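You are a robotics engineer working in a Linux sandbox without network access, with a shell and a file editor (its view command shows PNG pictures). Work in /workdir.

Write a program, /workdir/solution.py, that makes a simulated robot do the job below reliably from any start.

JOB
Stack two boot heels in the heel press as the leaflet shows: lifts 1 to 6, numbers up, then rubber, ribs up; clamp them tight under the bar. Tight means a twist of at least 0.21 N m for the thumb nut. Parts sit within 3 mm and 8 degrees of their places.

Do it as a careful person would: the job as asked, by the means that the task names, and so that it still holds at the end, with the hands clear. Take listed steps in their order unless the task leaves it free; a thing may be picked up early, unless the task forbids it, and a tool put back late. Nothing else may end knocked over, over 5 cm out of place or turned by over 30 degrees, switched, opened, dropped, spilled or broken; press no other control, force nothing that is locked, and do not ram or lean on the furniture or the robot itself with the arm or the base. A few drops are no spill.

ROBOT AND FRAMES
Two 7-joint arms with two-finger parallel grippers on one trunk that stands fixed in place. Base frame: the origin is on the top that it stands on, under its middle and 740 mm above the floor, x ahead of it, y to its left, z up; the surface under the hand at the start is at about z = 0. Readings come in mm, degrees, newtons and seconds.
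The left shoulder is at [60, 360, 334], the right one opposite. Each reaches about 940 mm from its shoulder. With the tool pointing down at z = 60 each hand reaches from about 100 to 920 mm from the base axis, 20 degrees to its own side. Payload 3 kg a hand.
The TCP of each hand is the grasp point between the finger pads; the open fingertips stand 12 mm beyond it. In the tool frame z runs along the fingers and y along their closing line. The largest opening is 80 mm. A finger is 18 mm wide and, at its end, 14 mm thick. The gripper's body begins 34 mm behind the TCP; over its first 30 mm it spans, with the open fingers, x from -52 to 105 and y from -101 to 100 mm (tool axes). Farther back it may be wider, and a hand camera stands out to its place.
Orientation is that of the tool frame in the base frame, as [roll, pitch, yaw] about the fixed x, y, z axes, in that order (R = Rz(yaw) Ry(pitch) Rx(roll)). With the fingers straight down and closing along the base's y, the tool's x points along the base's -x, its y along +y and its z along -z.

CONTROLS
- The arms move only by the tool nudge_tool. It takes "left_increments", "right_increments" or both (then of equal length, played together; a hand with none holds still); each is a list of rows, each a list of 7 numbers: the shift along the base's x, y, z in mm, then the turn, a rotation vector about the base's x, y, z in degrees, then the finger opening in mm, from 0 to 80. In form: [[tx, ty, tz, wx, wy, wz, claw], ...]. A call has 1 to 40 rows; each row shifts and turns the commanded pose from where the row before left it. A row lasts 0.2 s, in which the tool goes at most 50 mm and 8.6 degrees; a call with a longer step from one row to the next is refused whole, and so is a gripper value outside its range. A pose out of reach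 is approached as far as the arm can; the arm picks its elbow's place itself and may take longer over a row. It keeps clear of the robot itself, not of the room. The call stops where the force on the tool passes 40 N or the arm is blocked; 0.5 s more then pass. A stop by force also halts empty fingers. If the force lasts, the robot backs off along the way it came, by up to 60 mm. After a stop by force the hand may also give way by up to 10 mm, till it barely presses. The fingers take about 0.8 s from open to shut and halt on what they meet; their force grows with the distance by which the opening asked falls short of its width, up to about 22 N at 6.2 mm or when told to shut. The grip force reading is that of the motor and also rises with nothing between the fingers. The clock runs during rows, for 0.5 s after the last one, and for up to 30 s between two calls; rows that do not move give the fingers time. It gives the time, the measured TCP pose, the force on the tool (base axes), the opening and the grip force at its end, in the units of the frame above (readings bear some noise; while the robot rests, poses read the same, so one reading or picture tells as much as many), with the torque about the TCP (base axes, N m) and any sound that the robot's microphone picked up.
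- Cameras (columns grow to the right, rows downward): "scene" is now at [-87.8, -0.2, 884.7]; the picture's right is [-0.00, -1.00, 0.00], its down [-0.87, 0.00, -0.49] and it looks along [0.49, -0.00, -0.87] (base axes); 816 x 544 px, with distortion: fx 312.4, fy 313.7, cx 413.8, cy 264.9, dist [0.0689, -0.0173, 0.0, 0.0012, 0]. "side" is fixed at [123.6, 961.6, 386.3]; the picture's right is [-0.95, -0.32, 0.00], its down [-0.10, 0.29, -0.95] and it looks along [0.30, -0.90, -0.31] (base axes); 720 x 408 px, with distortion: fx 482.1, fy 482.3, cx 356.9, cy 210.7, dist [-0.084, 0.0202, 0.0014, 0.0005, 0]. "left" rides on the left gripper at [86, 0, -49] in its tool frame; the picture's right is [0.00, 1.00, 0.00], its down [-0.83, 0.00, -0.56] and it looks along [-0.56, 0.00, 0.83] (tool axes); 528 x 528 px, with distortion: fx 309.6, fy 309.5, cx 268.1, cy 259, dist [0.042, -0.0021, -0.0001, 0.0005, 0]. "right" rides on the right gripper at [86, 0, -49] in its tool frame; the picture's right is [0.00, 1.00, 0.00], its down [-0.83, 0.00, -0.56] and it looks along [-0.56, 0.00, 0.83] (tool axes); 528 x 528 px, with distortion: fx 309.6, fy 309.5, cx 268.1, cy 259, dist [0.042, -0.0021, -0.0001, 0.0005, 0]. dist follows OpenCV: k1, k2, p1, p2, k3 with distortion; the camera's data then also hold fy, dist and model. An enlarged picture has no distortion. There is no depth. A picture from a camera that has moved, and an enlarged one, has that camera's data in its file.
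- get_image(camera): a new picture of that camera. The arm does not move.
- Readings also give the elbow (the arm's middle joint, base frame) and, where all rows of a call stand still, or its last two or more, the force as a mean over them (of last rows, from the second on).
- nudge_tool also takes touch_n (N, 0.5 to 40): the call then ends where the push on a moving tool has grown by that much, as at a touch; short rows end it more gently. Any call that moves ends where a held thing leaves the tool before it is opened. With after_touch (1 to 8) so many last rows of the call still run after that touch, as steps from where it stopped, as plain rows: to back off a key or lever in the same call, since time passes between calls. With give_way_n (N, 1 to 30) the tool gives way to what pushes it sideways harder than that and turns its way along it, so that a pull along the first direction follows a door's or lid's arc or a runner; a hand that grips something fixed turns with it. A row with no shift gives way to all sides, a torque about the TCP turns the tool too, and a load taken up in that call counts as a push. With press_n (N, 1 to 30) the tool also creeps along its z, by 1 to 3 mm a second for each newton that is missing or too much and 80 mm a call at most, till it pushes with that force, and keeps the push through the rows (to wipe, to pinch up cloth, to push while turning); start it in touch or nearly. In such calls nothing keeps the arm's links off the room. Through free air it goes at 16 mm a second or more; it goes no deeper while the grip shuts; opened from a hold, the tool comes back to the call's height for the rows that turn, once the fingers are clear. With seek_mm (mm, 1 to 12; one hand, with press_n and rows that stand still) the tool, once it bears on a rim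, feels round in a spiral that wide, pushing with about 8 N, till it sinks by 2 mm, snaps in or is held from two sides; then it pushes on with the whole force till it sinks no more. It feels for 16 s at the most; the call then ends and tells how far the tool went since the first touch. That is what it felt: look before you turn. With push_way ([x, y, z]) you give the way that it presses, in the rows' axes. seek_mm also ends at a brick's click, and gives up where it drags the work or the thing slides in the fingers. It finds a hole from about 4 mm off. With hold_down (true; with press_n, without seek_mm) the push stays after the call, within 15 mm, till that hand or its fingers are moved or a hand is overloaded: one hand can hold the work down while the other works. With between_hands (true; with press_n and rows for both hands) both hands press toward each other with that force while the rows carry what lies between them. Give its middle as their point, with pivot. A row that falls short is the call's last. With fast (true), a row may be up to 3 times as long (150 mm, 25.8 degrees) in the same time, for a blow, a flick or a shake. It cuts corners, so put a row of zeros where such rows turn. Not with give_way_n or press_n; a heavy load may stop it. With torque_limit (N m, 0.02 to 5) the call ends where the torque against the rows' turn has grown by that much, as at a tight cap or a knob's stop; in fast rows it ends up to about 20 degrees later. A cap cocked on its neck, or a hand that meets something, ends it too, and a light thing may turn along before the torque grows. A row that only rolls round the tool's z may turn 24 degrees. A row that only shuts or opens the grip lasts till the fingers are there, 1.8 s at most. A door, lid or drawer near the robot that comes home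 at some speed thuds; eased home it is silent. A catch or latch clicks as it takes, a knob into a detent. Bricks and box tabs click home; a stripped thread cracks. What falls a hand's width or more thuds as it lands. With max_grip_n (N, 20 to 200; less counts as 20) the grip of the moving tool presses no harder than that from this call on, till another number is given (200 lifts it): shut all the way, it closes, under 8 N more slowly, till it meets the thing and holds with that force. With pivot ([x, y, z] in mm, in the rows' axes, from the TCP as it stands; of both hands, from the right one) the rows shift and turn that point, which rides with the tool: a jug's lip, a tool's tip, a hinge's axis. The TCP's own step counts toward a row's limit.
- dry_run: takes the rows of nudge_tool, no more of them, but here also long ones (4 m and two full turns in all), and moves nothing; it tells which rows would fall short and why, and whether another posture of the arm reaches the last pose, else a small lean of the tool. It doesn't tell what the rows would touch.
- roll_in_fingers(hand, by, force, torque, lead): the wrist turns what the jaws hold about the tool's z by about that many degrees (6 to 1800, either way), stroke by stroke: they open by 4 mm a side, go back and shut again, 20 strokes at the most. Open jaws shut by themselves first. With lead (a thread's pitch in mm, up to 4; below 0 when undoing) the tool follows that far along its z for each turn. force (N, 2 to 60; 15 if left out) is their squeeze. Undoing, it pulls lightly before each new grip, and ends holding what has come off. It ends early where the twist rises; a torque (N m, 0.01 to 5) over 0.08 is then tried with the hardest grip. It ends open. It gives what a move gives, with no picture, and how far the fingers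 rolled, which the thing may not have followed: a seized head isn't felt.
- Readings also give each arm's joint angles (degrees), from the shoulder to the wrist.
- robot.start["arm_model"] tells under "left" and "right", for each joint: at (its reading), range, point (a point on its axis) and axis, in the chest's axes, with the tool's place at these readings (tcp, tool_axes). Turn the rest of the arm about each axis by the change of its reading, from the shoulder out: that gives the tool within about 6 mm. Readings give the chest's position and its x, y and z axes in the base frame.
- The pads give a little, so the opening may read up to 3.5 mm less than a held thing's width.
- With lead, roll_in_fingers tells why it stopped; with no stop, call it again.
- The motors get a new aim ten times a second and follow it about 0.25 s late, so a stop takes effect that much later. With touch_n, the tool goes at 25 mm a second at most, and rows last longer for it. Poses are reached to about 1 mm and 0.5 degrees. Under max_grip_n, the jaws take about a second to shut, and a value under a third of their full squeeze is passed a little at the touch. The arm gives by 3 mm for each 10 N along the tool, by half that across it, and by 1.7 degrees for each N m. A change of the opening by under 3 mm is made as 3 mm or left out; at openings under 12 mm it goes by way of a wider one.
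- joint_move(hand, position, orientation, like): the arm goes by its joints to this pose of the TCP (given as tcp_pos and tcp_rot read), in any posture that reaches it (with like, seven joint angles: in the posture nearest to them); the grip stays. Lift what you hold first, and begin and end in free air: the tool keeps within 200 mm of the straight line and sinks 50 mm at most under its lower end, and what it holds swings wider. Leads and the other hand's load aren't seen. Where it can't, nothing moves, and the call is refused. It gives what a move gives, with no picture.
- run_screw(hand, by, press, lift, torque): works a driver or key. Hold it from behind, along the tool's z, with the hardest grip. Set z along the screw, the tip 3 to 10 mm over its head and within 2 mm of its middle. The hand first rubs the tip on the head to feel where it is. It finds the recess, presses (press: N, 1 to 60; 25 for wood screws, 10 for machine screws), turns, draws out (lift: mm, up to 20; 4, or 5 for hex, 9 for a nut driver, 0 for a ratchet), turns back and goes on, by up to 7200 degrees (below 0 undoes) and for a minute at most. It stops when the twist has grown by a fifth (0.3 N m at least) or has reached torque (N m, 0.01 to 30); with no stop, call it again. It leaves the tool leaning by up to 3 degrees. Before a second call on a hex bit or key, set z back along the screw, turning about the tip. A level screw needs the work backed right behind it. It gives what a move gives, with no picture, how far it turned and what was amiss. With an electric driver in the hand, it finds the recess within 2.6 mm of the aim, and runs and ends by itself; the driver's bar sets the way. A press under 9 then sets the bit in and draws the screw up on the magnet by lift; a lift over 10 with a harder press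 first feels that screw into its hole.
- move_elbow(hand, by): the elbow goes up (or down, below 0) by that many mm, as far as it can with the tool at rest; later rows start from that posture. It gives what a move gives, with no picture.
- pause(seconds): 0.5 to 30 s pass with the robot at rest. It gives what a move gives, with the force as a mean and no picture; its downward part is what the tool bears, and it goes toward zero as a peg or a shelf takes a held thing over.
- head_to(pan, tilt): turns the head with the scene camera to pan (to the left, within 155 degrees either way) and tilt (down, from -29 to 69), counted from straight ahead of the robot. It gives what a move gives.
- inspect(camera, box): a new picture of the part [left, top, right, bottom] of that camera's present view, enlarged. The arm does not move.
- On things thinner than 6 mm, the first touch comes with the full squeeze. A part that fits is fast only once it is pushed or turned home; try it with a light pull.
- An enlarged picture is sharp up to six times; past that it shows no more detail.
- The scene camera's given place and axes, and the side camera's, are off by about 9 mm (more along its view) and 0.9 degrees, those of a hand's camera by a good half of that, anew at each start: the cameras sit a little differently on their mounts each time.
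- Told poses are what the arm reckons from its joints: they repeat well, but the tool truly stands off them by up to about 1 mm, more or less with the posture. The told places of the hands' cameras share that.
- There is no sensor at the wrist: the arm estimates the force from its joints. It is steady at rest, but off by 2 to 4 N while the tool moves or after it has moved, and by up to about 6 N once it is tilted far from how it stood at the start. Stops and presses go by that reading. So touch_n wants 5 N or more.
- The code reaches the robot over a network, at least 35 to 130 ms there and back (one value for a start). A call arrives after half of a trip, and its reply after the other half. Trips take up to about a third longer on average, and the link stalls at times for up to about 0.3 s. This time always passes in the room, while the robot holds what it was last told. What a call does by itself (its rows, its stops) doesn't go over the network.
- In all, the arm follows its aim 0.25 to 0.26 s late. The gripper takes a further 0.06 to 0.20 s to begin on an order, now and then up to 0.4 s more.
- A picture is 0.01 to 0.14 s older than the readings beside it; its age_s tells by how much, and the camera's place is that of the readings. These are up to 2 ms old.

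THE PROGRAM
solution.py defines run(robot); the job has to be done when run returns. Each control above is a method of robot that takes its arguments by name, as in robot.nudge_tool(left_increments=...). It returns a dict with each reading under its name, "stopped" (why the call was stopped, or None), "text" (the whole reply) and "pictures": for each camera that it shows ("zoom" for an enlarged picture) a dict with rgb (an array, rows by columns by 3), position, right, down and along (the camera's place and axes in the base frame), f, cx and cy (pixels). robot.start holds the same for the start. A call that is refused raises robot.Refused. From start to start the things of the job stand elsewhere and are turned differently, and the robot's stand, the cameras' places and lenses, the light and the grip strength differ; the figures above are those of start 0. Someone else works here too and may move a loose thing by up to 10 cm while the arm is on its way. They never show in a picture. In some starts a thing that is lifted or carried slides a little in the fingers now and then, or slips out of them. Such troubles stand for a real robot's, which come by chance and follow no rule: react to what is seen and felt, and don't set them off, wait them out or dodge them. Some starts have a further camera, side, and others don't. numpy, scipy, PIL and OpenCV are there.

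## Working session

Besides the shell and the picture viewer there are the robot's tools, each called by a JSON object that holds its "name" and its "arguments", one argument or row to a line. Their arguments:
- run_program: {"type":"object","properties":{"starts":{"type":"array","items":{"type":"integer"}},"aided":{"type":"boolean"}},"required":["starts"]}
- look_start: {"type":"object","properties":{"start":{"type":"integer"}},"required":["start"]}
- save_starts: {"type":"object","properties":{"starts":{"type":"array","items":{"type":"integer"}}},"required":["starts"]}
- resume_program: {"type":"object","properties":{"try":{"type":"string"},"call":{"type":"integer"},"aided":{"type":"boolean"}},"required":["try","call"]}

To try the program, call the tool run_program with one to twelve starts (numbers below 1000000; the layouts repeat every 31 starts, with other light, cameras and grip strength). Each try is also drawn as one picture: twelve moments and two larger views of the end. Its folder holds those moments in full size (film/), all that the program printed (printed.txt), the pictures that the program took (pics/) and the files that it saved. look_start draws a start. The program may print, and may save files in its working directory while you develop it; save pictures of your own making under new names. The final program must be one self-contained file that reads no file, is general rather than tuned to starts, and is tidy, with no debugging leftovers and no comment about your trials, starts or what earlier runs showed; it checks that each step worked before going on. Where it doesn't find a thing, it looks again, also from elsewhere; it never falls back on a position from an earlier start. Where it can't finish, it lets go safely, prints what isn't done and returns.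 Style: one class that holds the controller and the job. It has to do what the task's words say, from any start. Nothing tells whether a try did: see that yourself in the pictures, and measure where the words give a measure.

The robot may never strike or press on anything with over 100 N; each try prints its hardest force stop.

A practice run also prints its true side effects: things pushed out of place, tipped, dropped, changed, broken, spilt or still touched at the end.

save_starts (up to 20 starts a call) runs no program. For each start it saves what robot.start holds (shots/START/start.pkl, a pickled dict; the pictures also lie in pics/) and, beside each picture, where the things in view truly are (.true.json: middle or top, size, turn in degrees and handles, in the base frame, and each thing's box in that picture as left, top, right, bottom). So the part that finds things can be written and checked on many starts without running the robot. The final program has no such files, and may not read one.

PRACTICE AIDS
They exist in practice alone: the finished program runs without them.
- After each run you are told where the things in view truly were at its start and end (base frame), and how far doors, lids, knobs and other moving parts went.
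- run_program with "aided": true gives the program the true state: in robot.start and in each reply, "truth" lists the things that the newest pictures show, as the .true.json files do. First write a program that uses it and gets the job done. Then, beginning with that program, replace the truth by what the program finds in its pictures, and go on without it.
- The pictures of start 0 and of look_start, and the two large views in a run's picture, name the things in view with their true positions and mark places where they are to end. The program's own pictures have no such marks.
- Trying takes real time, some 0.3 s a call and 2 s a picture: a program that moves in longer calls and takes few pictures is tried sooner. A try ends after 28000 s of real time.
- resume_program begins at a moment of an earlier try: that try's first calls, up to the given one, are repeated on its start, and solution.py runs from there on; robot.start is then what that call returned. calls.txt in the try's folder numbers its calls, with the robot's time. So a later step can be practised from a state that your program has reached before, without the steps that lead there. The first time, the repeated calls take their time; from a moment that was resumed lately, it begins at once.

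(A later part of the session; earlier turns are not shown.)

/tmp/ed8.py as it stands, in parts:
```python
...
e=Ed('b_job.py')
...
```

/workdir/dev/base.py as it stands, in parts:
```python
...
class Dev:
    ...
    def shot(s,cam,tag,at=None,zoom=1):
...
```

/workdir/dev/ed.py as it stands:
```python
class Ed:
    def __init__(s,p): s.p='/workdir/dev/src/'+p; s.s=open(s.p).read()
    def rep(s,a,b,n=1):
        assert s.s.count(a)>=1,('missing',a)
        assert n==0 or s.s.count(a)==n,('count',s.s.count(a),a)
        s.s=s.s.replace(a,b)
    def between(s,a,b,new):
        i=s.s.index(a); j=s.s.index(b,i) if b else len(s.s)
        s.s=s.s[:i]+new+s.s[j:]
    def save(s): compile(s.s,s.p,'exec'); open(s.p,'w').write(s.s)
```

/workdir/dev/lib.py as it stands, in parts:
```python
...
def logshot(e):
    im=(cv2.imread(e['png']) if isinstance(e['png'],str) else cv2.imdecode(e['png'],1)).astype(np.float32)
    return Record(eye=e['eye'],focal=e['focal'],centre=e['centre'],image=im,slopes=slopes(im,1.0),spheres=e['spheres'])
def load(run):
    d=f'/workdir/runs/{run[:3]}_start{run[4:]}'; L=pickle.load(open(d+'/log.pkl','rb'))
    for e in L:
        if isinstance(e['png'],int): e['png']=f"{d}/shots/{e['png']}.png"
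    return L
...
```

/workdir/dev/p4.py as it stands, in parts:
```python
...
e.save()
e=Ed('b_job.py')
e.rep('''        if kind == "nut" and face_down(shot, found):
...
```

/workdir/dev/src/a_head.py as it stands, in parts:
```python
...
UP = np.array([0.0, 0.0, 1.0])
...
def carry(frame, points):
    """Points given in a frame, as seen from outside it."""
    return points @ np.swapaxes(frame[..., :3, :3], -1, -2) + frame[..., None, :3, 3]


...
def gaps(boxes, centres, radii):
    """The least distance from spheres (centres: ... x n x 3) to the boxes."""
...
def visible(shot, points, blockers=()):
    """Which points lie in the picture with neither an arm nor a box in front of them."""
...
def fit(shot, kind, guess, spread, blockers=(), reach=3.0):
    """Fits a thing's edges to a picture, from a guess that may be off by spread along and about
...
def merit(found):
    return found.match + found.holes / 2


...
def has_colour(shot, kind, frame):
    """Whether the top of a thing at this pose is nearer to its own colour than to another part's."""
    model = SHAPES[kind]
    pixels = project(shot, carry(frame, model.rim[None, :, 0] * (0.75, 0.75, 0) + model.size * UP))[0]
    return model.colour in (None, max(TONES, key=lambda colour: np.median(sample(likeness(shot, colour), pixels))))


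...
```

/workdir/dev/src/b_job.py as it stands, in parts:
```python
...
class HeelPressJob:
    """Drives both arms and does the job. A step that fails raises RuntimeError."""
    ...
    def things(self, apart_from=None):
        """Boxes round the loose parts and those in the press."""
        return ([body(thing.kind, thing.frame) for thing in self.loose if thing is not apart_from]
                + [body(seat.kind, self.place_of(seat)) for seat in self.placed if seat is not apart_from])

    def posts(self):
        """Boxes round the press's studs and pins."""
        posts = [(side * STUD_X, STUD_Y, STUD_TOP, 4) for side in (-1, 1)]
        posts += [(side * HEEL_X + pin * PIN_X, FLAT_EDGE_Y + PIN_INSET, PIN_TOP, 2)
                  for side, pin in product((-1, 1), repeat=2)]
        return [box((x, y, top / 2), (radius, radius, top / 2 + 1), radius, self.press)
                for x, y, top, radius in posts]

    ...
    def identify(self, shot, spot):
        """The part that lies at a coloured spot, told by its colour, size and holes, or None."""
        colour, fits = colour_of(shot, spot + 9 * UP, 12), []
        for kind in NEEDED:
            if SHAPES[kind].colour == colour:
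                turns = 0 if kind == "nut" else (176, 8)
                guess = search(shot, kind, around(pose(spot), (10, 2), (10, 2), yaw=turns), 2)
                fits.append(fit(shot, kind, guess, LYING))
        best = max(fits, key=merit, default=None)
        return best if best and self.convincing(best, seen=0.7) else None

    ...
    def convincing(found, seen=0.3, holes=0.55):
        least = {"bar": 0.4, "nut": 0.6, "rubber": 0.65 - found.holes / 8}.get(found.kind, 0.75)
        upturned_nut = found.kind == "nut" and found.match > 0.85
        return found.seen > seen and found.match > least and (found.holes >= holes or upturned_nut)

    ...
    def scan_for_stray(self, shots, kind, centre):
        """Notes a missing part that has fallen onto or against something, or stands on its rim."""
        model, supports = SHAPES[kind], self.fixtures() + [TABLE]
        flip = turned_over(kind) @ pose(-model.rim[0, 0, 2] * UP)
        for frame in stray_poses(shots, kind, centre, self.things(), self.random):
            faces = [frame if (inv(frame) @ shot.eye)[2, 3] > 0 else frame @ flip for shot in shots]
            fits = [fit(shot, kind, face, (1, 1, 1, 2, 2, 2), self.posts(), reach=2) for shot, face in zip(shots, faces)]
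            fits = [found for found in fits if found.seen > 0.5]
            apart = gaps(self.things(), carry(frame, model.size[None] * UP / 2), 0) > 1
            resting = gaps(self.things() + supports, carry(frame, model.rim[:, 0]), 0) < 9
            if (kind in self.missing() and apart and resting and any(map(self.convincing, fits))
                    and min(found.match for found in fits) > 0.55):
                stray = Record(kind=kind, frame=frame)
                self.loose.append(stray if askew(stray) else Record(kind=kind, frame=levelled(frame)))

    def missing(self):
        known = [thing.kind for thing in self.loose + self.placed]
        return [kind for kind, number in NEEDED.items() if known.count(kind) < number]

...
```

```bash
cd /workdir/runs; for d in 060_start*; do python3 - $d <<'EOF'
import sys,re,numpy as np
t=open(sys.argv[1]+'/notes.txt').read(); out=[]
for side in ('1','-1'):
    R=[(float(a),float(b),float(c),bool(s)) for a,b,c,s in re.findall(r'\] twist %s (\S+) (\S+) (\S+) ?(SLID)?'%side,t)]
    first=next((r[2] for i,r in enumerate(R) if r[2]<2.3 and sum(q[3] or q[1]>.2 for q in R[i:i+4])>=3),None)
    late=[r[1] for r in R if first is not None and r[2]<=first]
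    out.append(f"first {first} end {R[-1][2]} n{len(late)} mean {np.mean(late):.2f} top {np.sort(late)[-4:]} loosen {sum(r[0]<0 for r in R)}")
print(sys.argv[1][9:],' | '.join(out))
EOF
done; grep -n "TROUBLE\|stray\|plan lift 1\|plan nut\|heard" 060_start136/notes.txt | cut -c1-190 | head -40
```

```text
120 first 0.13 end -0.67 n9 mean 0.17 top [0.24 0.26 0.37 0.39] loosen 0 | first 0.38 end -0.57 n9 mean 0.16 top [0.26 0.27 0.29 0.29] loosen 0
121 first 0.21 end -0.48 n7 mean 0.23 top [0.25 0.27 0.28 0.4 ] loosen 0 | first 0.4 end -0.84 n11 mean 0.25 top [0.34 0.4  0.44 0.45] loosen 0
122 first 0.26 end -0.39 n7 mean 0.29 top [0.31 0.35 0.44 0.5 ] loosen 0 | first 0.61 end -0.39 n9 mean 0.37 top [0.49 0.51 0.56 0.6 ] loosen 0
127 first 0.27 end -2.89 n29 mean 0.12 top [0.23 0.24 0.24 0.26] loosen 0 | first 1.25 end -2.35 n35 mean 0.12 top [0.3  0.31 0.36 0.45] loosen 0
129 first 0.31 end -1.53 n17 mean 0.15 top [0.23 0.26 0.28 0.3 ] loosen 0 | first 0.99 end -1.96 n25 mean 0.09 top [0.26 0.28 0.29 0.33] loosen 0
134 first 0.19 end -0.92 n10 mean 0.26 top [0.29 0.33 0.34 0.43] loosen 0 | first 0.72 end -2.3 n26 mean 0.17 top [0.37 0.38 0.38 0.39] loosen 0
136 first -0.06 end -2.92 n26 mean 0.11 top [0.26 0.26 0.27 0.29] loosen 0 | first 0.68 end -2.97 n32 mean 0.14 top [0.24 0.31 0.33 0.35] loosen 0
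141 first None end -0.63 n0 mean nan top [] loosen 0 | first 0.55 end -0.99 n15 mean 0.27 top [0.46 0.51 0.53 0.63] loosen 0
143 first 0.33 end -1.81 n18 mean 0.17 top [0.31 0.33 0.4  0.42] loosen 0 | first 0.34 end -1.15 n14 mean 0.14 top [0.25 0.26 0.26 0.36] loosen 0
145 first 0.3 end -0.42 n7 mean 0.26 top [0.26 0.28 0.51 0.52] loosen 0 | first 0.36 end -0.48 n8 mean 0.30 top [0.27 0.42 0.46 0.5 ] loosen 0
148 first None end -0.55 n0 mean nan top [] loosen 0 | first 0.46 end -0.37 n8 mean 0.19 top [0.25 0.26 0.3  0.36] loosen 0
154 first 1.24 end -1.89 n26 mean 0.08 top [0.25 0.26 0.26 0.36] loosen 0 | first 1.1 end -1.8 n26 mean 0.12 top [0.25 0.27 0.29 0.32] loosen 0
320:[90] plan lift 1 1 [ 496.62 -181.37] right 4.17 0 direct [267.  56.] [-31.   0. 177.] [-0. -0.]
478:[126] stray lift 1 0.91@[324. -64.  -2.] 1.13@[226. -72.  -1.] 0.76@[314. -62.  29.] 0.59@[406. -77.  14.]
496:[129] stray lift 1 1.25@[269.  56.  13.] 1.24@[269.  55.  12.] 0.87@[268.  56.  26.] 1.25@[269.  55.  13.]
522:[132] stray lift 1 1.24@[269.  56.  13.] 1.23@[269.  56.  14.] 1.24@[269.  55.  13.] 1.24@[269.  56.  13.]
543:[135] stray lift 1 1.22@[269.  55.  13.] 1.22@[269.  56.  14.] 1.06@[268.  57.  19.] 1.22@[269.  55.  13.]
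571:[138] stray lift 1 1.01@[226. -74.  -2.] 0.78@[225. -71.   9.] 1.21@[269.  56.  14.] 0.87@[268.  55.  24.]
594:[141] stray lift 1 1.11@[225. -74.  -3.] 0.85@[223. -70.  18.] 1.05@[269.  56.  14.] 0.76@[320. -64.   4.]
618:[144] stray lift 1 0.30@[459. 241.  52.] 0.50@[446.   3.  12.] 0.54@[446.   0.   6.] 0.54@[446.  -0.   6.]
649:[147] stray lift 1 0.53@[474. 269.  14.] 0.49@[457. 260.  41.] 0.35@[185. 394.  23.] 0.40@[179. 404.   0.]
674:[150] stray lift 1 0.43@[416. -74.  11.] 0.52@[447.   1.   4.] 0.51@[450.  -5.  16.] 0.43@[413. -74.  20.]
704:[156] stray lift 1 0.72@[177. 400.   7.] 0.60@[170. 390.  33.] 0.60@[169. 390.  35.] 0.73@[177. 402.   5.]
717:[156] TROUBLE neither hand gets at the lift 1
848:[172] stray lift 1 0.88@[318. -63.   4.] 0.77@[315. -63.  29.] 1.14@[226. -72.  -1.] 0.62@[402. -78.  29.]
866:[175] stray lift 1 1.26@[269.  56.  12.] 1.26@[269.  55.  13.] 0.77@[269.  56.  33.] 1.26@[269.  56.  13.]
892:[178] stray lift 1 1.25@[269.  56.  13.] 1.02@[269.  56.  18.] 1.24@[269.  55.  12.] 1.24@[269.  56.  12.]
913:[181] stray lift 1 1.22@[269.  55.  13.] 1.22@[269.  56.  13.] 0.91@[267.  57.  26.] 1.22@[269.  56.  14.]
941:[184] stray lift 1 1.00@[226. -74.  -2.] 0.78@[226. -71.  12.] 1.20@[269.  56.  14.] 0.84@[265.  57.  24.]
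965:[187] stray lift 1 1.09@[226. -74.  -1.] 0.97@[226. -70.   8.] 1.04@[269.  56.  14.] 0.75@[320. -65.   3.]
978:[187] plan lift 1 -1 [225.84 -70.25] left 3.53 0 carry [ 410. -213.] [-7.  6. -2.] [-1.  0.]
1111:[215] stray lift 1 1.11@[ 412. -215.   -2.] 0.66@[416. -87.   9.] 0.99@[ 410. -212.    5.] 1.04@[ 410. -213.    3.]
1120:[215] plan lift 1 -1 [ 410.37 -212.4 ] right 1.84 0 carry [ 459. -153.] [-27.  22.  88.] [-0.  1.]
1255:[243] stray lift 1 0.75@[316. -66.   7.] 1.11@[ 461. -154.   -3.] 0.66@[417. -86.  10.] 1.04@[ 458. -154.    2.]
1278:[246] stray lift 1 1.12@[ 461. -155.   -2.] 0.71@[325. -64.  -1.] 0.91@[ 462. -153.   10.] 0.63@[417. -87.  12.]
1299:[249] stray lift 1 1.09@[ 461. -153.   -2.] 0.62@[413. -78.   5.] 0.86@[ 462. -154.   11.] 0.57@[415. -88.  12.]
1326:[252] stray lift 1 1.12@[ 461. -153.   -3.] 0.95@[ 458. -152.    5.] 0.61@[413. -78.   5.] 0.54@[419. -86.  16.]
1339:[252] plan lift 1 -1 [ 457.62 -152.37] right 1.83 0 carry [ 360. -162.] [-40.   0. 175.] [-1. -0.]
1480:[280] stray lift 1 1.13@[ 360. -163.   -1.] 0.95@[ 359. -164.    9.] 0.67@[410. -80.   7.] 0.80@[318. -67.   4.]
1504:[283] stray lift 1 1.12@[ 360. -163.   -2.] 0.80@[ 360. -162.   14.] 0.80@[325. -64.  -3.] 0.64@[410. -80.   6.]
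1531:[286] stray lift 1 1.12@[ 361. -164.   -3.] 0.96@[ 362. -162.    4.] 0.55@[410. -77.   7.] 0.50@[409. -81.  33.]
1556:[289] stray lift 1 1.10@[ 361. -163.   -2.] 0.88@[ 362. -164.    9.] 0.53@[419. -88.   9.] 0.68@[322. -67.   3.]
1584:[292] stray lift 1 1.13@[ 360. -163.   -2.] 0.74@[325. -64.  -3.] 0.60@[413. -79.   5.] 0.67@[ 358. -161.   18.]
1612:[295] stray lift 1 1.06@[ 360. -163.   -1.] 0.61@[ 356. -157.   20.] 0.86@[325. -65.  -3.] 0.62@[410. -79.   8.]
1631:[298] stray lift 1 0.37@[ 327. -151.   59.] 0.50@[ 343. -159.   36.] 0.69@[ 116. -114.    2.] 0.54@[ 113. -113.   19.]
1651:[301] stray lift 1 1.04@[ 116. -113.   -3.] 0.89@[ 116. -114.    7.] 1.04@[ 116. -113.   -3.] 0.97@[ 116. -114.    1.]
1677:[304] stray lift 1 1.08@[269.  56.  13.] 1.08@[269.  55.  13.] 1.08@[269.  55.  13.] 0.61@[261.  58.  33.]
1702:[307] stray lift 1 0.64@[451.   5.   7.] 0.55@[437.   3.  36.] 0.64@[456.  -5.   1.] 0.65@[452.   5.   6.]
1720:[310] stray lift 1 0.92@[269.  55.  13.] 0.92@[269.  56.  13.] 0.92@[269.  55.  13.] 0.71@[267.  56.  23.]
1752:[313] stray lift 1 0.36@[187. 396.  21.] 0.41@[179. 404.   0.] 0.30@[190. 378.  51.] 0.36@[187. 396.  21.]
1779:[316] stray lift 1 1.06@[349. 283.  -2.] 0.54@[468. 282.   6.] 0.54@[469. 280.  21.] 0.95@[349. 281.   5.]
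1808:[321] stray lift 1 0.61@[172. 392.  30.] 0.74@[178. 402.   3.] 0.54@[167. 384.  48.] 0.61@[172. 393.  30.]
numpy/_core/fromnumeric.py:3860: RuntimeWarning: Mean of empty slice.
  return _methods._mean(a, axis=axis, dtype=dtype,
numpy/_core/_methods.py:144: RuntimeWarning: invalid value encountered in scalar divide
  ret = ret.dtype.type(ret / rcount)
numpy/_core/fromnumeric.py:3860: RuntimeWarning: Mean of empty slice.
  return _methods._mean(a, axis=axis, dtype=dtype,
numpy/_core/_methods.py:144: RuntimeWarning: invalid value encountered in scalar divide
  ret = ret.dtype.type(ret / rcount)
```

```bash
cd /workdir/dev; N=../runs/060_start136/notes.txt; grep -n "TROUBLE\|plan " $N | cut -c1-110 | head -14; grep "fit#.* lift [135] at \[2[23].* -[67]" $N | head -14 | cut -c1-140; awk -F'[][]' '$2>=196 && $2<=213' $N | grep "fit#.* at \[ 4[01].* -2" | cut -c1-140; grep "fit#.*lift 1 at \[ *49" $N | head -5 | cut -c1-140
```

```text
320:[90] plan lift 1 1 [ 496.62 -181.37] right 4.17 0 direct [267.  56.] [-31.   0. 177.] [-0. -0.]
717:[156] TROUBLE neither hand gets at the lift 1
978:[187] plan lift 1 -1 [225.84 -70.25] left 3.53 0 carry [ 410. -213.] [-7.  6. -2.] [-1.  0.]
1120:[215] plan lift 1 -1 [ 410.37 -212.4 ] right 1.84 0 carry [ 459. -153.] [-27.  22.  88.] [-0.  1.]
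1339:[252] plan lift 1 -1 [ 457.62 -152.37] right 1.83 0 carry [ 360. -162.] [-40.   0. 175.] [-1. -0.]
1821:[321] TROUBLE neither hand gets at the lift 1
2034:[346] plan lift 1 -1 [ 360.8  -164.33] left 0.11 0 carry [ 410. -223.] [-26.  25.  88.] [-0.  2.]
2490:[418] plan lift 1 -1 [178.88 404.05] right 12.39 3 slide [259. 402.] [ -21.  -12. -119.] [10. 16.]
2506:[430] plan lift 1 -1 [242.78 406.27] left 4.71 0 direct [266. 140.] [-31.  31.  86.] [ 0. -0.]
2535:[451] plan lift 2 1 [ 410.77 -222.76] left 1.49 0 direct [267.  55.] [-24.  24.  88.] [ 0. -0.]
2562:[470] plan lift 2 -1 [347.46 283.18] left 1.91 0 direct [264. 139.] [-24.  24.  88.] [ 0. -0.]
2571:[473] TROUBLE the lift 2 does not lie as it did
2686:[489] plan lift 2 -1 [367.69 367.59] left 1.77 0 direct [264. 139.] [-24.  24.  88.] [ 0. -0.]
2712:[507] plan lift 3 1 [ 112.34 -112.83] left 2.89 0 direct [265.  56.] [-24.  24.  88.] [ 0. -0.]
[126]   fit#45 lift 1 at [226.1 -73.3  -0.7] d [ 0.9  0.1 -0.1  1.2 -0.5 -1.3] seen 1.00 match 0.85 holes 0.85
[126]   fit#44 lift 1 at [225.9 -73.9  -0.6] d [ 1.5 -0.   0.1  0.9 -2.   0. ] seen 1.00 match 0.75 holes 0.54
[138]   fit#48 lift 1 at [226.4 -74.7  -1.7] d [ 0.8  1.  -0.1  2.5  0.6  0.1] seen 0.62 match 0.94 holes 0.85
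[138]   fit#49 lift 1 at [225.8 -74.4  -1.1] d [ 0.7  0.3  0.5 -0.  -2.1 -0.8] seen 1.00 match 0.85 holes 0.23
[138]   fit#44 lift 1 at [225.8 -74.2  -1.4] d [ 0.6  0.3  0.2  2.9 -1.3 -0.3] seen 1.00 match 0.70 holes 0.62
[138]   fit#48 lift 1 at [224.7 -71.    8.7] d [-0.2 -0.4 -0.5 -2.2  1.8 -2.1] seen 0.59 match 0.81 holes 0.04
[138]   fit#49 lift 1 at [225.1 -71.2   8.6] d [-0.1  0.  -0.7 -1.5  0.5 -0.1] seen 1.00 match 0.62 holes 0.12
[138]   fit#44 lift 1 at [223.3 -71.7   8.4] d [ 0.7 -1.6 -0.8 -3.   0.7 -2.6] seen 1.00 match 0.79 holes 0.35
[141]   fit#49 lift 1 at [225.5 -74.5  -1.9] d [ 0.9  0.3  0.8 -0.3 -0.8 -0.5] seen 1.00 match 0.84 holes 0.31
[141]   fit#50 lift 1 at [226.1 -73.2  -5.6] d [-0.5  0.7 -2.9 -4.   1.4 -0. ] seen 1.00 match 0.81 holes 0.88
[141]   fit#38 lift 1 at [225.7 -71.6  -2.9] d [-2.  -0.3 -0.3 -2.   2.   0.9] seen 1.00 match 0.81 holes 0.69
[141]   fit#49 lift 1 at [223.3 -68.8  17.2] d [-1.7 -0.6 -0.5 -0.3 -1.9  0.6] seen 1.00 match 0.55 holes 0.08
[141]   fit#50 lift 1 at [222.6 -72.1  17.5] d [ 1.6 -0.2 -0.4  1.8 -2.8  1.1] seen 1.00 match 0.72 holes 0.04
[141]   fit#38 lift 1 at [223.3 -70.3  17.8] d [-0.3  0.1 -0.3  0.9  2.2  0.5] seen 1.00 match 0.62 holes 0.31
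[199]   fit#69 lift 2 at [ 412.4 -213.7    0. ] d [-0.   0.7  0.   0.  -0.  -0.9] seen 1.00 match 0.99 holes 1.00
[199]   fit#69 lift 4 at [ 408.6 -214.6    0. ] d [-3.8 -0.4  0.  -0.  -0.  -0.7] seen 1.00 match 0.52 holes 0.00
[199]   fit#69 lift 6 at [ 404.8 -215.8   -0. ] d [-4.   0.4 -0.  -0.  -0.  -0.3] seen 1.00 match 0.52 holes 0.23
[211]   fit#71 lift 2 at [ 410.8 -215.    -0. ] d [ 0.9  0.1 -0.   0.  -0.  -0.6] seen 0.78 match 0.99 holes 1.00
[211]   fit#71 lift 4 at [ 406.9 -215.9    0. ] d [-1.3 -0.   0.  -0.  -0.  -0.4] seen 0.92 match 0.55 holes 0.00
[211]   fit#71 lift 6 at [ 403.3 -217.2   -0. ] d [-5.7  0.3 -0.   0.  -0.  -0.5] seen 1.00 match 0.48 holes 0.15
[211]   fit#74 lift 2 at [ 410.7 -215.1   -0. ] d [ 0.9 -0.1 -0.   0.   0.  -0.6] seen 1.00 match 0.99 holes 1.00
[211]   fit#74 lift 4 at [ 406.9 -216.     0. ] d [-1.3 -0.1  0.  -0.   0.  -0.4] seen 1.00 match 0.51 holes 0.00
[211]   fit#74 lift 6 at [ 403.3 -217.3   -0. ] d [-5.7  0.3 -0.   0.  -0.  -0.5] seen 1.00 match 0.47 holes 0.19
[211]   fit#77 lift 2 at [ 410.7 -215.    -0. ] d [-0.1  0.2 -0.   0.  -0.  -0.6] seen 1.00 match 0.98 holes 1.00
[211]   fit#77 lift 4 at [ 406.8 -215.9   -0. ] d [-2.3  0.2 -0.  -0.   0.  -0.4] seen 1.00 match 0.49 holes 0.00
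[211]   fit#77 lift 6 at [ 403.3 -217.2   -0. ] d [-4.  -0.1 -0.   0.  -0.  -0.7] seen 1.00 match 0.44 holes 0.12
[42]   fit#14 lift 1 at [ 494.6 -182.7    0. ] d [-0.1  0.6  0.  -0.  -0.  -1.1] seen 1.00 match 0.99 holes 1.00
[66]   fit#23 lift 1 at [ 494.8 -172.9   -0. ] d [ 2.6 -6.  -0.   0.   0.  -6.5] seen 0.42 match 0.48 holes 0.22
[78]   fit#27 lift 1 at [ 496.8 -181.3    0. ] d [ 0.3  1.1  0.   0.   0.  -1.2] seen 1.00 match 0.96 holes 1.00
[81]   fit#28 lift 1 at [ 496.6 -181.4    0. ] d [ 0.5  1.   0.   0.   0.  -1. ] seen 1.00 match 0.99 holes 1.00
[95]   fit#32 lift 1 at [ 496.1 -181.4    0.3] d [ 0.2 -0.5  0.3 -0.   0.  -1.6] seen 1.00 match 1.00 holes 1.00
```

```bash
cd /workdir/dev; N=../runs/060_start136/notes.txt; grep "fit#.* at \[ *1[78].* \(39\|40\)" $N | cut -c1-140 | head -24; echo; grep "fit#.* lift 2 at \[ *2[23].* -[67]" $N | head -14 | cut -c1-140; python3 - <<'EOF'
import sys; sys.path.insert(0,'/workdir/dev')
from lib import *
L=load('060_136'); P=np.array([[178.,403,7]])
print([(i,e['cam'][0]) for i,e in enumerate(L[:62]) if visible(logshot(e),P)[0]])
EOF
```

```text
[42]   fit#13 lift 1 at [178.6 404.1  -0. ] d [-0.4  0.7 -0.  -0.  -0.  -1.7] seen 0.65 match 0.93 holes 1.00
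[42]   fit#13 lift 3 at [185.2 403.9   0. ] d [-1.6 -1.8  0.  -0.  -0.   1.6] seen 0.68 match 0.58 holes 0.00
[42]   fit#13 lift 5 at [188.3 403.1   0. ] d [ 1.   3.2  0.  -0.   0.   0.3] seen 0.83 match 0.41 holes 0.15
[46]   fit#18 lift 1 at [178.2 404.2  -0. ] d [-0.5  0.4 -0.   0.  -0.  -1.5] seen 0.67 match 0.87 holes 1.00
[46]   fit#18 lift 3 at [181.1 406.1   0. ] d [-0.7 -2.9  0.   0.   0.   2.9] seen 0.71 match 0.63 holes 0.23
[46]   fit#18 lift 5 at [186.1 406.5   0. ] d [-0.8 -2.   0.  -0.   0.  -0.6] seen 0.93 match 0.34 holes 0.23
[51]   fit#19 lift 1 at [178.3 403.5   0. ] d [ 0.1  0.2  0.  -0.  -0.  -1.9] seen 0.68 match 0.99 holes 1.00
[51]   fit#19 lift 3 at [176.7 397.3   0. ] d [-4.  -0.6  0.  -0.  -0.   4.9] seen 0.80 match 0.60 holes 0.12
[51]   fit#19 lift 5 at [173.9 397.    0. ] d [ 4.9  0.4  0.  -0.   0.  -2. ] seen 0.90 match 0.51 holes 0.12
[75]   fit#26 lift 1 at [179. 404.  -0.] d [-0.7 -0.8 -0.   0.  -0.  -1.6] seen 0.42 match 0.98 holes 1.00
[75]   fit#26 lift 3 at [181.2 398.5   0. ] d [-0.9 -0.9  0.  -0.   0.   1.7] seen 0.51 match 0.57 holes 0.50
[75]   fit#26 lift 5 at [187.1 400.8   0. ] d [-1.7 -2.6  0.   0.   0.   6.4] seen 0.79 match 0.47 holes 0.19
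[122]   fit#40 lift 1 at [178.6 404.1  -0. ] d [ 0.   0.7 -0.  -0.  -0.  -1.8] seen 0.65 match 0.93 holes 1.00
[122]   fit#40 lift 3 at [184.8 403.6   0. ] d [-0.9 -1.9  0.  -0.   0.   0.8] seen 0.68 match 0.52 holes 0.04
[122]   fit#40 lift 5 at [185.1 404.7  -0. ] d [ 1.5 -0.2 -0.  -0.   0.  -2.7] seen 0.71 match 0.43 holes 0.27
[147]   fit#52 lift 1 at [179.1 403.9  -0. ] d [-0.2 -0.9 -0.   0.   0.  -1.4] seen 0.43 match 0.98 holes 1.00
[147]   fit#52 lift 3 at [184.  401.7   0. ] d [-1.7  0.3  0.  -0.  -0.   4. ] seen 0.59 match 0.63 holes 0.27
[147]   fit#52 lift 5 at [185.8 397.5   0. ] d [ 0.3 -0.3  0.  -0.   0.   0.4] seen 0.88 match 0.30 holes 0.27
[147]   fit#51 lift 1 at [179.  404.4   0. ] d [ 0.  0.  0.  0.  0. -0.] seen 0.00 match 0.00 holes 0.00
[147]   fit#52 lift 1 at [178.8 403.9  -0.1] d [ 0.4 -0.3 -0.2  1.5  0.5 -1.8] seen 0.43 match 0.98 holes 1.00
[147]   fit#43 lift 1 at [178.9 404.4  -0. ] d [-0.  -0.1 -0.  -0.  -0.   0. ] seen 0.23 match 1.00 holes 0.00
[147]   fit#51 lift 1 at [184.9 394.2  23.1] d [ 0.  0.  0. -0.  0.  0.] seen 0.00 match 0.00 holes 0.00
[147]   fit#52 lift 1 at [184.3 394.1  23.3] d [-0.1 -0.6 -0.3  1.2  1.3  0.6] seen 0.46 match 0.67 holes 0.11
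[147]   fit#43 lift 1 at [184.5 394.   22.8] d [ 0.1 -0.2 -0.5 -0.2  0.7  0.1] seen 0.35 match 0.57 holes 0.00

[42]   fit#11 lift 2 at [223.9 -72.7  -0. ] d [ 0.2 -0.1 -0.  -0.  -0.  -2.6] seen 1.00 match 1.00 holes 1.00
[42]   fit#12 lift 2 at [223.9 -72.7  -0. ] d [ 0.2 -0.  -0.  -0.  -0.  -2.6] seen 1.00 match 0.99 holes 1.00
[42]   fit#14 lift 2 at [221.3 -74.2   0. ] d [-1.2 -0.5  0.   0.   0.  -3. ] seen 1.00 match 0.54 holes 0.04
[57]   fit#20 lift 2 at [225.8 -72.7  -0. ] d [ 0.3 -0.2 -0.  -0.  -0.  -2.5] seen 0.74 match 0.93 holes 1.00
[60]   fit#21 lift 2 at [225.  -72.6   0. ] d [ 0.4 -0.9  0.  -0.   0.  -2.6] seen 1.00 match 0.99 holes 1.00
[63]   fit#22 lift 2 at [223.2 -70.6  -0. ] d [ 1.8 -1.7 -0.   0.  -0.  -2.1] seen 0.57 match 0.71 holes 0.00
[66]   fit#23 lift 2 at [232.5 -71.5   0. ] d [-3.  -1.4  0.   0.  -0.   1.7] seen 0.41 match 0.63 holes 0.00
[69]   fit#24 lift 2 at [225.3 -72.2  -0. ] d [-0.1 -0.8 -0.   0.  -0.  -2.3] seen 1.00 match 0.90 holes 1.00
[122]   fit#38 lift 2 at [223.9 -72.6  -0. ] d [ 0.6  0.  -0.  -0.  -0.  -2.6] seen 1.00 match 1.00 holes 1.00
[122]   fit#39 lift 2 at [223.9 -72.7  -0. ] d [ 0.6  0.1 -0.  -0.  -0.  -2.6] seen 1.00 match 0.99 holes 1.00
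[122]   fit#41 lift 2 at [221.1 -74.4   0. ] d [-1.1  0.   0.   0.   0.  -3.7] seen 1.00 match 0.56 holes 0.04
[122]   fit#44 lift 2 at [223.9 -72.7  -0. ] d [ 0.5 -0.2 -0.  -0.  -0.  -2.6] seen 1.00 match 0.99 holes 1.00
[126]   fit#45 lift 2 at [224.8 -72.3   0. ] d [-0.   0.6  0.  -0.  -0.  -2.5] seen 1.00 match 0.96 holes 1.00
[135]   fit#48 lift 2 at [223.3 -70.6   0. ] d [ 1.9 -2.   0.   0.  -0.  -2.1] seen 0.58 match 0.69 holes 0.00
0
[(0, 's'), (12, 's'), (13, 's'), (17, 's'), (18, 'l'), (19, 'r'), (26, 'l'), (39, 's'), (40, 's'), (52, 'l'), (54, 'r'), (57, 's'), (58, 's')]
```

```bash
cd /workdir/dev; cat > /tmp/w3.py <<'EOF'
import sys; sys.path.insert(0,'/workdir/dev')
from lib import *
import collections
res=collections.defaultdict(list)
for d in sorted(glob.glob('/workdir/runs/0[3-6]*_start*')):
    run=d.split('/')[-1].replace('_start','_')
    try: L=load(run)
    except Exception: continue
    for i,e in enumerate(L):
        F=[f for f in e['fits'] if tuple(np.atleast_1d(f['spread']))==(1,1,1,2,2,2) and f['seen']>.5 and f['kind']!='bar']
        F=[f for f in F if HeelPressJob.convincing(Record(**f))]
        if not F: continue
        try: s=logshot(e)
        except Exception: continue
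        for f in F:
            res[(run,f['kind'],tuple((f['frame'][:2,3]/25).round().astype(int)*25))].append((i,int(has_colour(s,f['kind'],f['frame'])),int(np.degrees(np.arccos(f['frame'][2,2])))))
for k,v in res.items(): print(k[0],k[1],np.array(k[2]),'OK' if any(x[1] for x in v) else 'NO',sorted(set(v))[:4])
EOF
python3 /tmp/w3.py
```

```text
0
039_33 lift 1 [175  75] OK [(49, 1, 14)]
039_33 lift 2 [200  50] OK [(67, 1, 16), (167, 0, 69)]
039_33 lift 2 [250  25] OK [(85, 1, 51)]
039_33 lift 2 [225  25] OK [(120, 1, 84), (186, 1, 84), (209, 0, 85), (225, 1, 90)]
039_33 lift 2 [ 350 -100] OK [(131, 1, 8)]
039_35 lift 1 [200  50] OK [(28, 1, 13)]
040_0 lift 1 [500 -25] OK [(32, 1, 10), (33, 1, 11), (34, 1, 11)]
040_33 lift 1 [325 200] OK [(32, 1, 0), (33, 1, 0)]
040_33 lift 2 [200 200] OK [(50, 1, 12)]
040_35 lift 1 [425 100] OK [(28, 1, 1)]
041_0 lift 1 [500 -25] OK [(32, 1, 10), (33, 1, 12)]
041_0 lift 4 [150  75] OK [(95, 1, 19), (101, 1, 18)]
041_0 lift 6 [475 250] OK [(128, 1, 2)]
041_0 lift 6 [450 225] OK [(129, 1, 16)]
041_0 nut [500 125] OK [(222, 1, 4), (223, 1, 7)]
041_33 lift 1 [300 225] OK [(34, 1, 16), (35, 1, 15)]
041_33 lift 2 [225 175] OK [(54, 1, 16)]
041_33 lift 6 [425 150] OK [(126, 1, 0), (127, 1, 0), (128, 1, 1)]
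041_35 lift 1 [425 100] OK [(25, 1, 16), (28, 1, 15)]
041_35 lift 1 [400 100] OK [(35, 1, 12), (38, 1, 12)]
041_35 lift 2 [500 175] OK [(64, 1, 7), (65, 1, 7)]
041_35 lift 4 [500 125] OK [(98, 1, 20), (99, 1, 18)]
041_35 lift 5 [175   0] OK [(130, 1, 20)]
043_0 nut [ 375 -150] OK [(0, 1, 20), (0, 1, 27)]
045_0 nut [ 375 -175] OK [(4, 1, 4), (14, 1, 12), (24, 1, 8), (34, 1, 4)]
046_102 lift 2 [400 525] OK [(45, 1, 0), (46, 1, 1)]
046_113 lift 1 [450  25] OK [(34, 1, 0), (38, 1, 2)]
046_113 nut [475 325] OK [(135, 1, 9), (138, 1, 13)]
046_119 lift 1 [250 350] OK [(32, 1, 0), (33, 1, 0)]
046_119 lift 3 [250  75] OK [(65, 1, 3), (66, 1, 3)]
046_94 nut [500 300] NO [(117, 0, 84), (121, 0, 89), (132, 0, 93)]
046_94 nut [575 300] NO [(117, 0, 123)]
046_94 nut [550 325] NO [(118, 0, 105), (122, 0, 108)]
046_94 nut [600 300] NO [(119, 0, 49), (121, 0, 58)]
046_94 nut [ 250 -200] NO [(141, 0, 110)]
046_94 nut [ 150 -375] NO [(152, 0, 81)]
046_94 nut [350   0] NO [(165, 0, 94)]
046_99 lift 3 [400 600] OK [(46, 1, 9)]
056_113 nut [425 300] OK [(42, 1, 3), (43, 1, 6), (44, 1, 7)]
056_116 nut [375 150] OK [(30, 1, 76)]
057_100 nut [375 275] OK [(33, 1, 91)]
057_100 nut [475 300] OK [(33, 1, 36)]
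057_100 nut [500 300] OK [(43, 1, 9), (44, 1, 15), (53, 1, 12), (54, 1, 14)]
058_100 nut [375 275] OK [(8, 1, 32), (8, 1, 88)]
060_136 lift 1 [225 -75] NO [(38, 0, 4), (45, 0, 5), (48, 0, 3), (50, 0, 6)]
060_136 lift 1 [175 400] OK [(40, 1, 1), (54, 1, 2), (96, 1, 1), (114, 1, 1)]
060_136 lift 1 [275  50] OK [(45, 1, 0), (45, 1, 1), (46, 1, 3), (46, 1, 4)]
060_136 lift 1 [ 425 -225] NO [(77, 0, 4)]
060_136 lift 1 [ 400 -225] NO [(77, 0, 5), (132, 0, 5), (135, 0, 4), (136, 0, 4)]
060_136 lift 1 [ 400 -200] NO [(77, 0, 6)]
060_136 lift 1 [ 450 -150] NO [(84, 0, 3), (84, 0, 4), (84, 0, 5), (87, 0, 6)]
060_136 lift 1 [ 350 -175] NO [(97, 0, 5), (100, 0, 5), (102, 0, 6), (103, 0, 18)]
060_136 lift 1 [ 350 -150] NO [(100, 0, 12)]
060_136 lift 1 [ 375 -150] NO [(103, 0, 15)]
060_136 lift 1 [350 275] NO [(134, 0, 5)]
060_136 nut [425 125] OK [(243, 1, 4), (243, 1, 9), (246, 1, 7), (246, 1, 12)]
060_136 nut [500 125] OK [(243, 1, 10), (246, 1, 14)]
060_136 nut [475 125] OK [(243, 1, 5), (246, 1, 9)]
060_148 lift 1 [350 -50] OK [(27, 1, 0), (27, 1, 1), (28, 1, 1), (28, 1, 4)]
```

```bash
cd /workdir/dev; cat > /tmp/fix.py <<'EOF'
import sys; sys.path.insert(0,'/workdir/dev')
from ed import Ed
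e=Ed('b_job.py')
e.between('''            faces = [frame if (inv(frame)''','''                stray = Record(kind=kind, frame=frame)''','''            faces = [frame if (inv(frame) @ shot.eye)[2, 3] > 0 else frame @ flip for shot in shots]
            views = [(shot, found) for shot, face in zip(shots, faces)
                     if (found := fit(shot, kind, face, (1, 1, 1, 2, 2, 2), self.posts(), reach=2)).seen > 0.5]
            shown = (any(self.convincing(found) and has_colour(shot, kind, found.frame) for shot, found in views)
                     and all(found.match > 0.55 for _, found in views))
            apart = gaps(self.things(), carry(frame, model.size[None] * UP / 2), 0) > 1
            resting = gaps(self.things() + supports, carry(frame, model.rim[:, 0]), 0) < 9
            if kind in self.missing() and shown and apart and resting:
''')
e.rep("return best if best and self.convincing(best, seen=0.7) else None","return best if best and self.convincing(best, seen=0.4 if merit(best) > 1.4 else 0.7) else None")
e.save()
EOF
python3 /tmp/fix.py; cd ../runs; for s in 136 148 141 134 154; do echo "== $s"; grep -n -B4 "TROUBLE" 060_start$s/notes.txt | grep -v "fit#.*seen 0.[0-4]" | cut -d- -f2- | cut -c1-175 | sed 's/ F \[[^]]*\]//' | tail -n $([ $s = 136 ] && echo 5 || echo 18); done
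```

```text
== 136
-
[744]   fit#236 nut at [259.2  -1.3 118.6] d [ 2.1  0.1 -1.2  0.3 -0.1 -0. ] seen 1.00 match 0.79 holes 1.00
[744]   fit#236 nut at [255.8  -0.7 116.9] d [-0.   0.1  0.1  0.2  2.1  0. ] seen 0.92 match 0.95 holes 1.00
[744]   fit#236 bar at [256.6  97.4  61. ] d [-0.1  1.4 -0.   0.   0.  -0. ] seen 0.62 match 0.98 holes 0.85
3048:[744] TROUBLE the nut or the press has shifted
== 148
[55] face lift 1 24.038244
[56]     nudge r t110 [440.4  -3.1  36.3] q [ 29  34   8 118  26  50  34]  w 65.00 
[57]     nudge r t112 [429.9   0.3  16.5] q [ 29  36   9 118  27  47  34]  w 65.00 
[58]     nudge r t113 [429.9   0.3  16.5] q [ 29  36   9 118  27  47  34]  w 0.00 
139:[58] TROUBLE the fingers did not close on the lift 1
-
[171]     joint l t333 [421.6 340.2 193.1] q [-73  21  76 133 -13  83  18] [ 1. -3. -2.  0.  2. -1. -2.] w 54.00 
[172]   REFUSED joint_move [-110.   76.   89.  166.  -54.   99.   56.] it found no way there; nothing moved
[173]     joint l t334 [421.6 340.2 193.1] q [-73  21  76 133 -13  83  18] [ 1. -3. -2.  0.  2. -1. -2.] w 54.00 
[174]   REFUSED joint_move [-110.   76.   89.  166.  -54.   99.   56.] it found no way there; nothing moved
429:[174] TROUBLE no clear way for the left arm
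-
[526]     nudge r t954 [373.2  37.4  36. ] q [ 41  34   5 118  23  53  28]  w 49.40 
[527]     nudge r t956 [361.9  37.7  16.3] q [ 42  36   6 119  24  50  28]  w 49.40 
[528]     nudge r t958 [361.4  37.4  16.5] q [ 42  35   6 119  24  50  28]  w 39.40 
[529]     nudge r t959 [361.6  37.8  74.9] q [ 41  27   6 121  23  55  30]  w 8.60 stopped in row 4 (right hand): the held thing left the tool; the commande
1025:[529] TROUBLE the rubber slipped out of the fingers
== 141
[206]   fit#53 lift 4 at [350.  121.2  -0.2] d [ 0.8 -0.8 -0.2 -0.  -0.  -1.5] seen 1.00 match 0.98 holes 1.00
[206] face lift 4 28.586334
[207]     nudge r t372 [361.6 119.4  36.2] q [ 41  39  12 109  23  51  41]  w 57.10 
[208]     nudge r t374 [351.3 122.1  19.5] q [ 41  41  12 110  24  48  40]  w 57.10 stopped in row 7 (right hand): the force on the tool changed by as much 
363:[208] TROUBLE a finger met something beside the lift 4
-
[363]     nudge l t641 [447.8 456.3 134.8] q [ -4   5  -7 144 -10  50 -18]  w 43.40 
[364]     joint l t642 [452.2   1.3 132.2] q [ 34  22   5 119  13  56  30] [-1.  0.  1. -0. -0. -0.  0.] w 43.40 
[365]     nudge l t644 [421.    2.8  45.9] q [ 35  30   7 123  14  44  29]  w 43.40 
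[366]     nudge l t646 [414.3   3.2  27.4] q [ 35  32   7 124  14  41  29]  w 15.10 stopped in row 5 (left hand): the held thing left the tool; the commande
630:[366] TROUBLE the lift 6 slipped out of the fingers
-
[1004]     nudge r t1669 [234.4 388.2  91.7] q [59 67 18 54 26 70 68]  w 36.00 
[1005]     nudge r t1670 [234.  387.1  91.5] q [58 67 18 54 26 70 68]  w 28.80 
[1006]     nudge r t1672 [237.4 384.6  91.1] q [57 56 19 77 37 46 76]  w 29.00 
[1007]     nudge r t1673 [237.4 384.6  91.1] q [57 56 19 77 37 45 76]  w 29.00 
1478:[1007] TROUBLE the right hand did not get there (out of reach)
== 134
376:[205] TROUBLE the lift 4 does not lie as it did
-
[896]     nudge r t1613 [220.9 306.3  91.2] q [64 60 14 60  4 86 33]  w 36.30 
[897]     nudge r t1614 [220.6 306.6  91.3] q [64 61 14 59  4 86 33]  w 28.50 
[898]     nudge r t1616 [224.3 305.6  91.8] q [59 48 14 85 21 59 60]  w 28.50 
[899]     nudge r t1617 [224.3 305.6  91.7] q [59 48 14 85 21 59 60]  w 28.50 
1346:[899] TROUBLE the right hand did not get there (out of reach)
== 154
[134] seated lift 2 [ 0.35 -0.45  0.24] 0.99 0.77
[134] checkpoint 4
[134] plan lift 3 1 [122.83 214.61] right 11.49 0 carry [370. 141.] [ 31.  -0. 177.] [-0. -0.]
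[135]     joint l t245 [297.8 777.6 339.9] q [-78 -12  18 130   0  62 -20] [ 2.  0. -2.  0. -0.  0.  0.] w 62.00 
301:[135] TROUBLE no clear way for the right arm
-
[983]     nudge r t1755 [214.8 312.5  91.1] q [50 60 33 70 -5 74 55]  w 36.70 
[984]     nudge r t1756 [214.6 312.9  91.2] q [50 60 33 70 -5 74 55]  w 29.20 
[985]     nudge r t1758 [210.8 313.8  90.6] q [45 52 33 88  5 52 73]  w 29.20 
[986]     nudge r t1759 [210.8 313.8  90.6] q [45 52 33 88  5 52 73]  w 29.20 
1544:[986] TROUBLE the right hand did not get there (out of reach)
```

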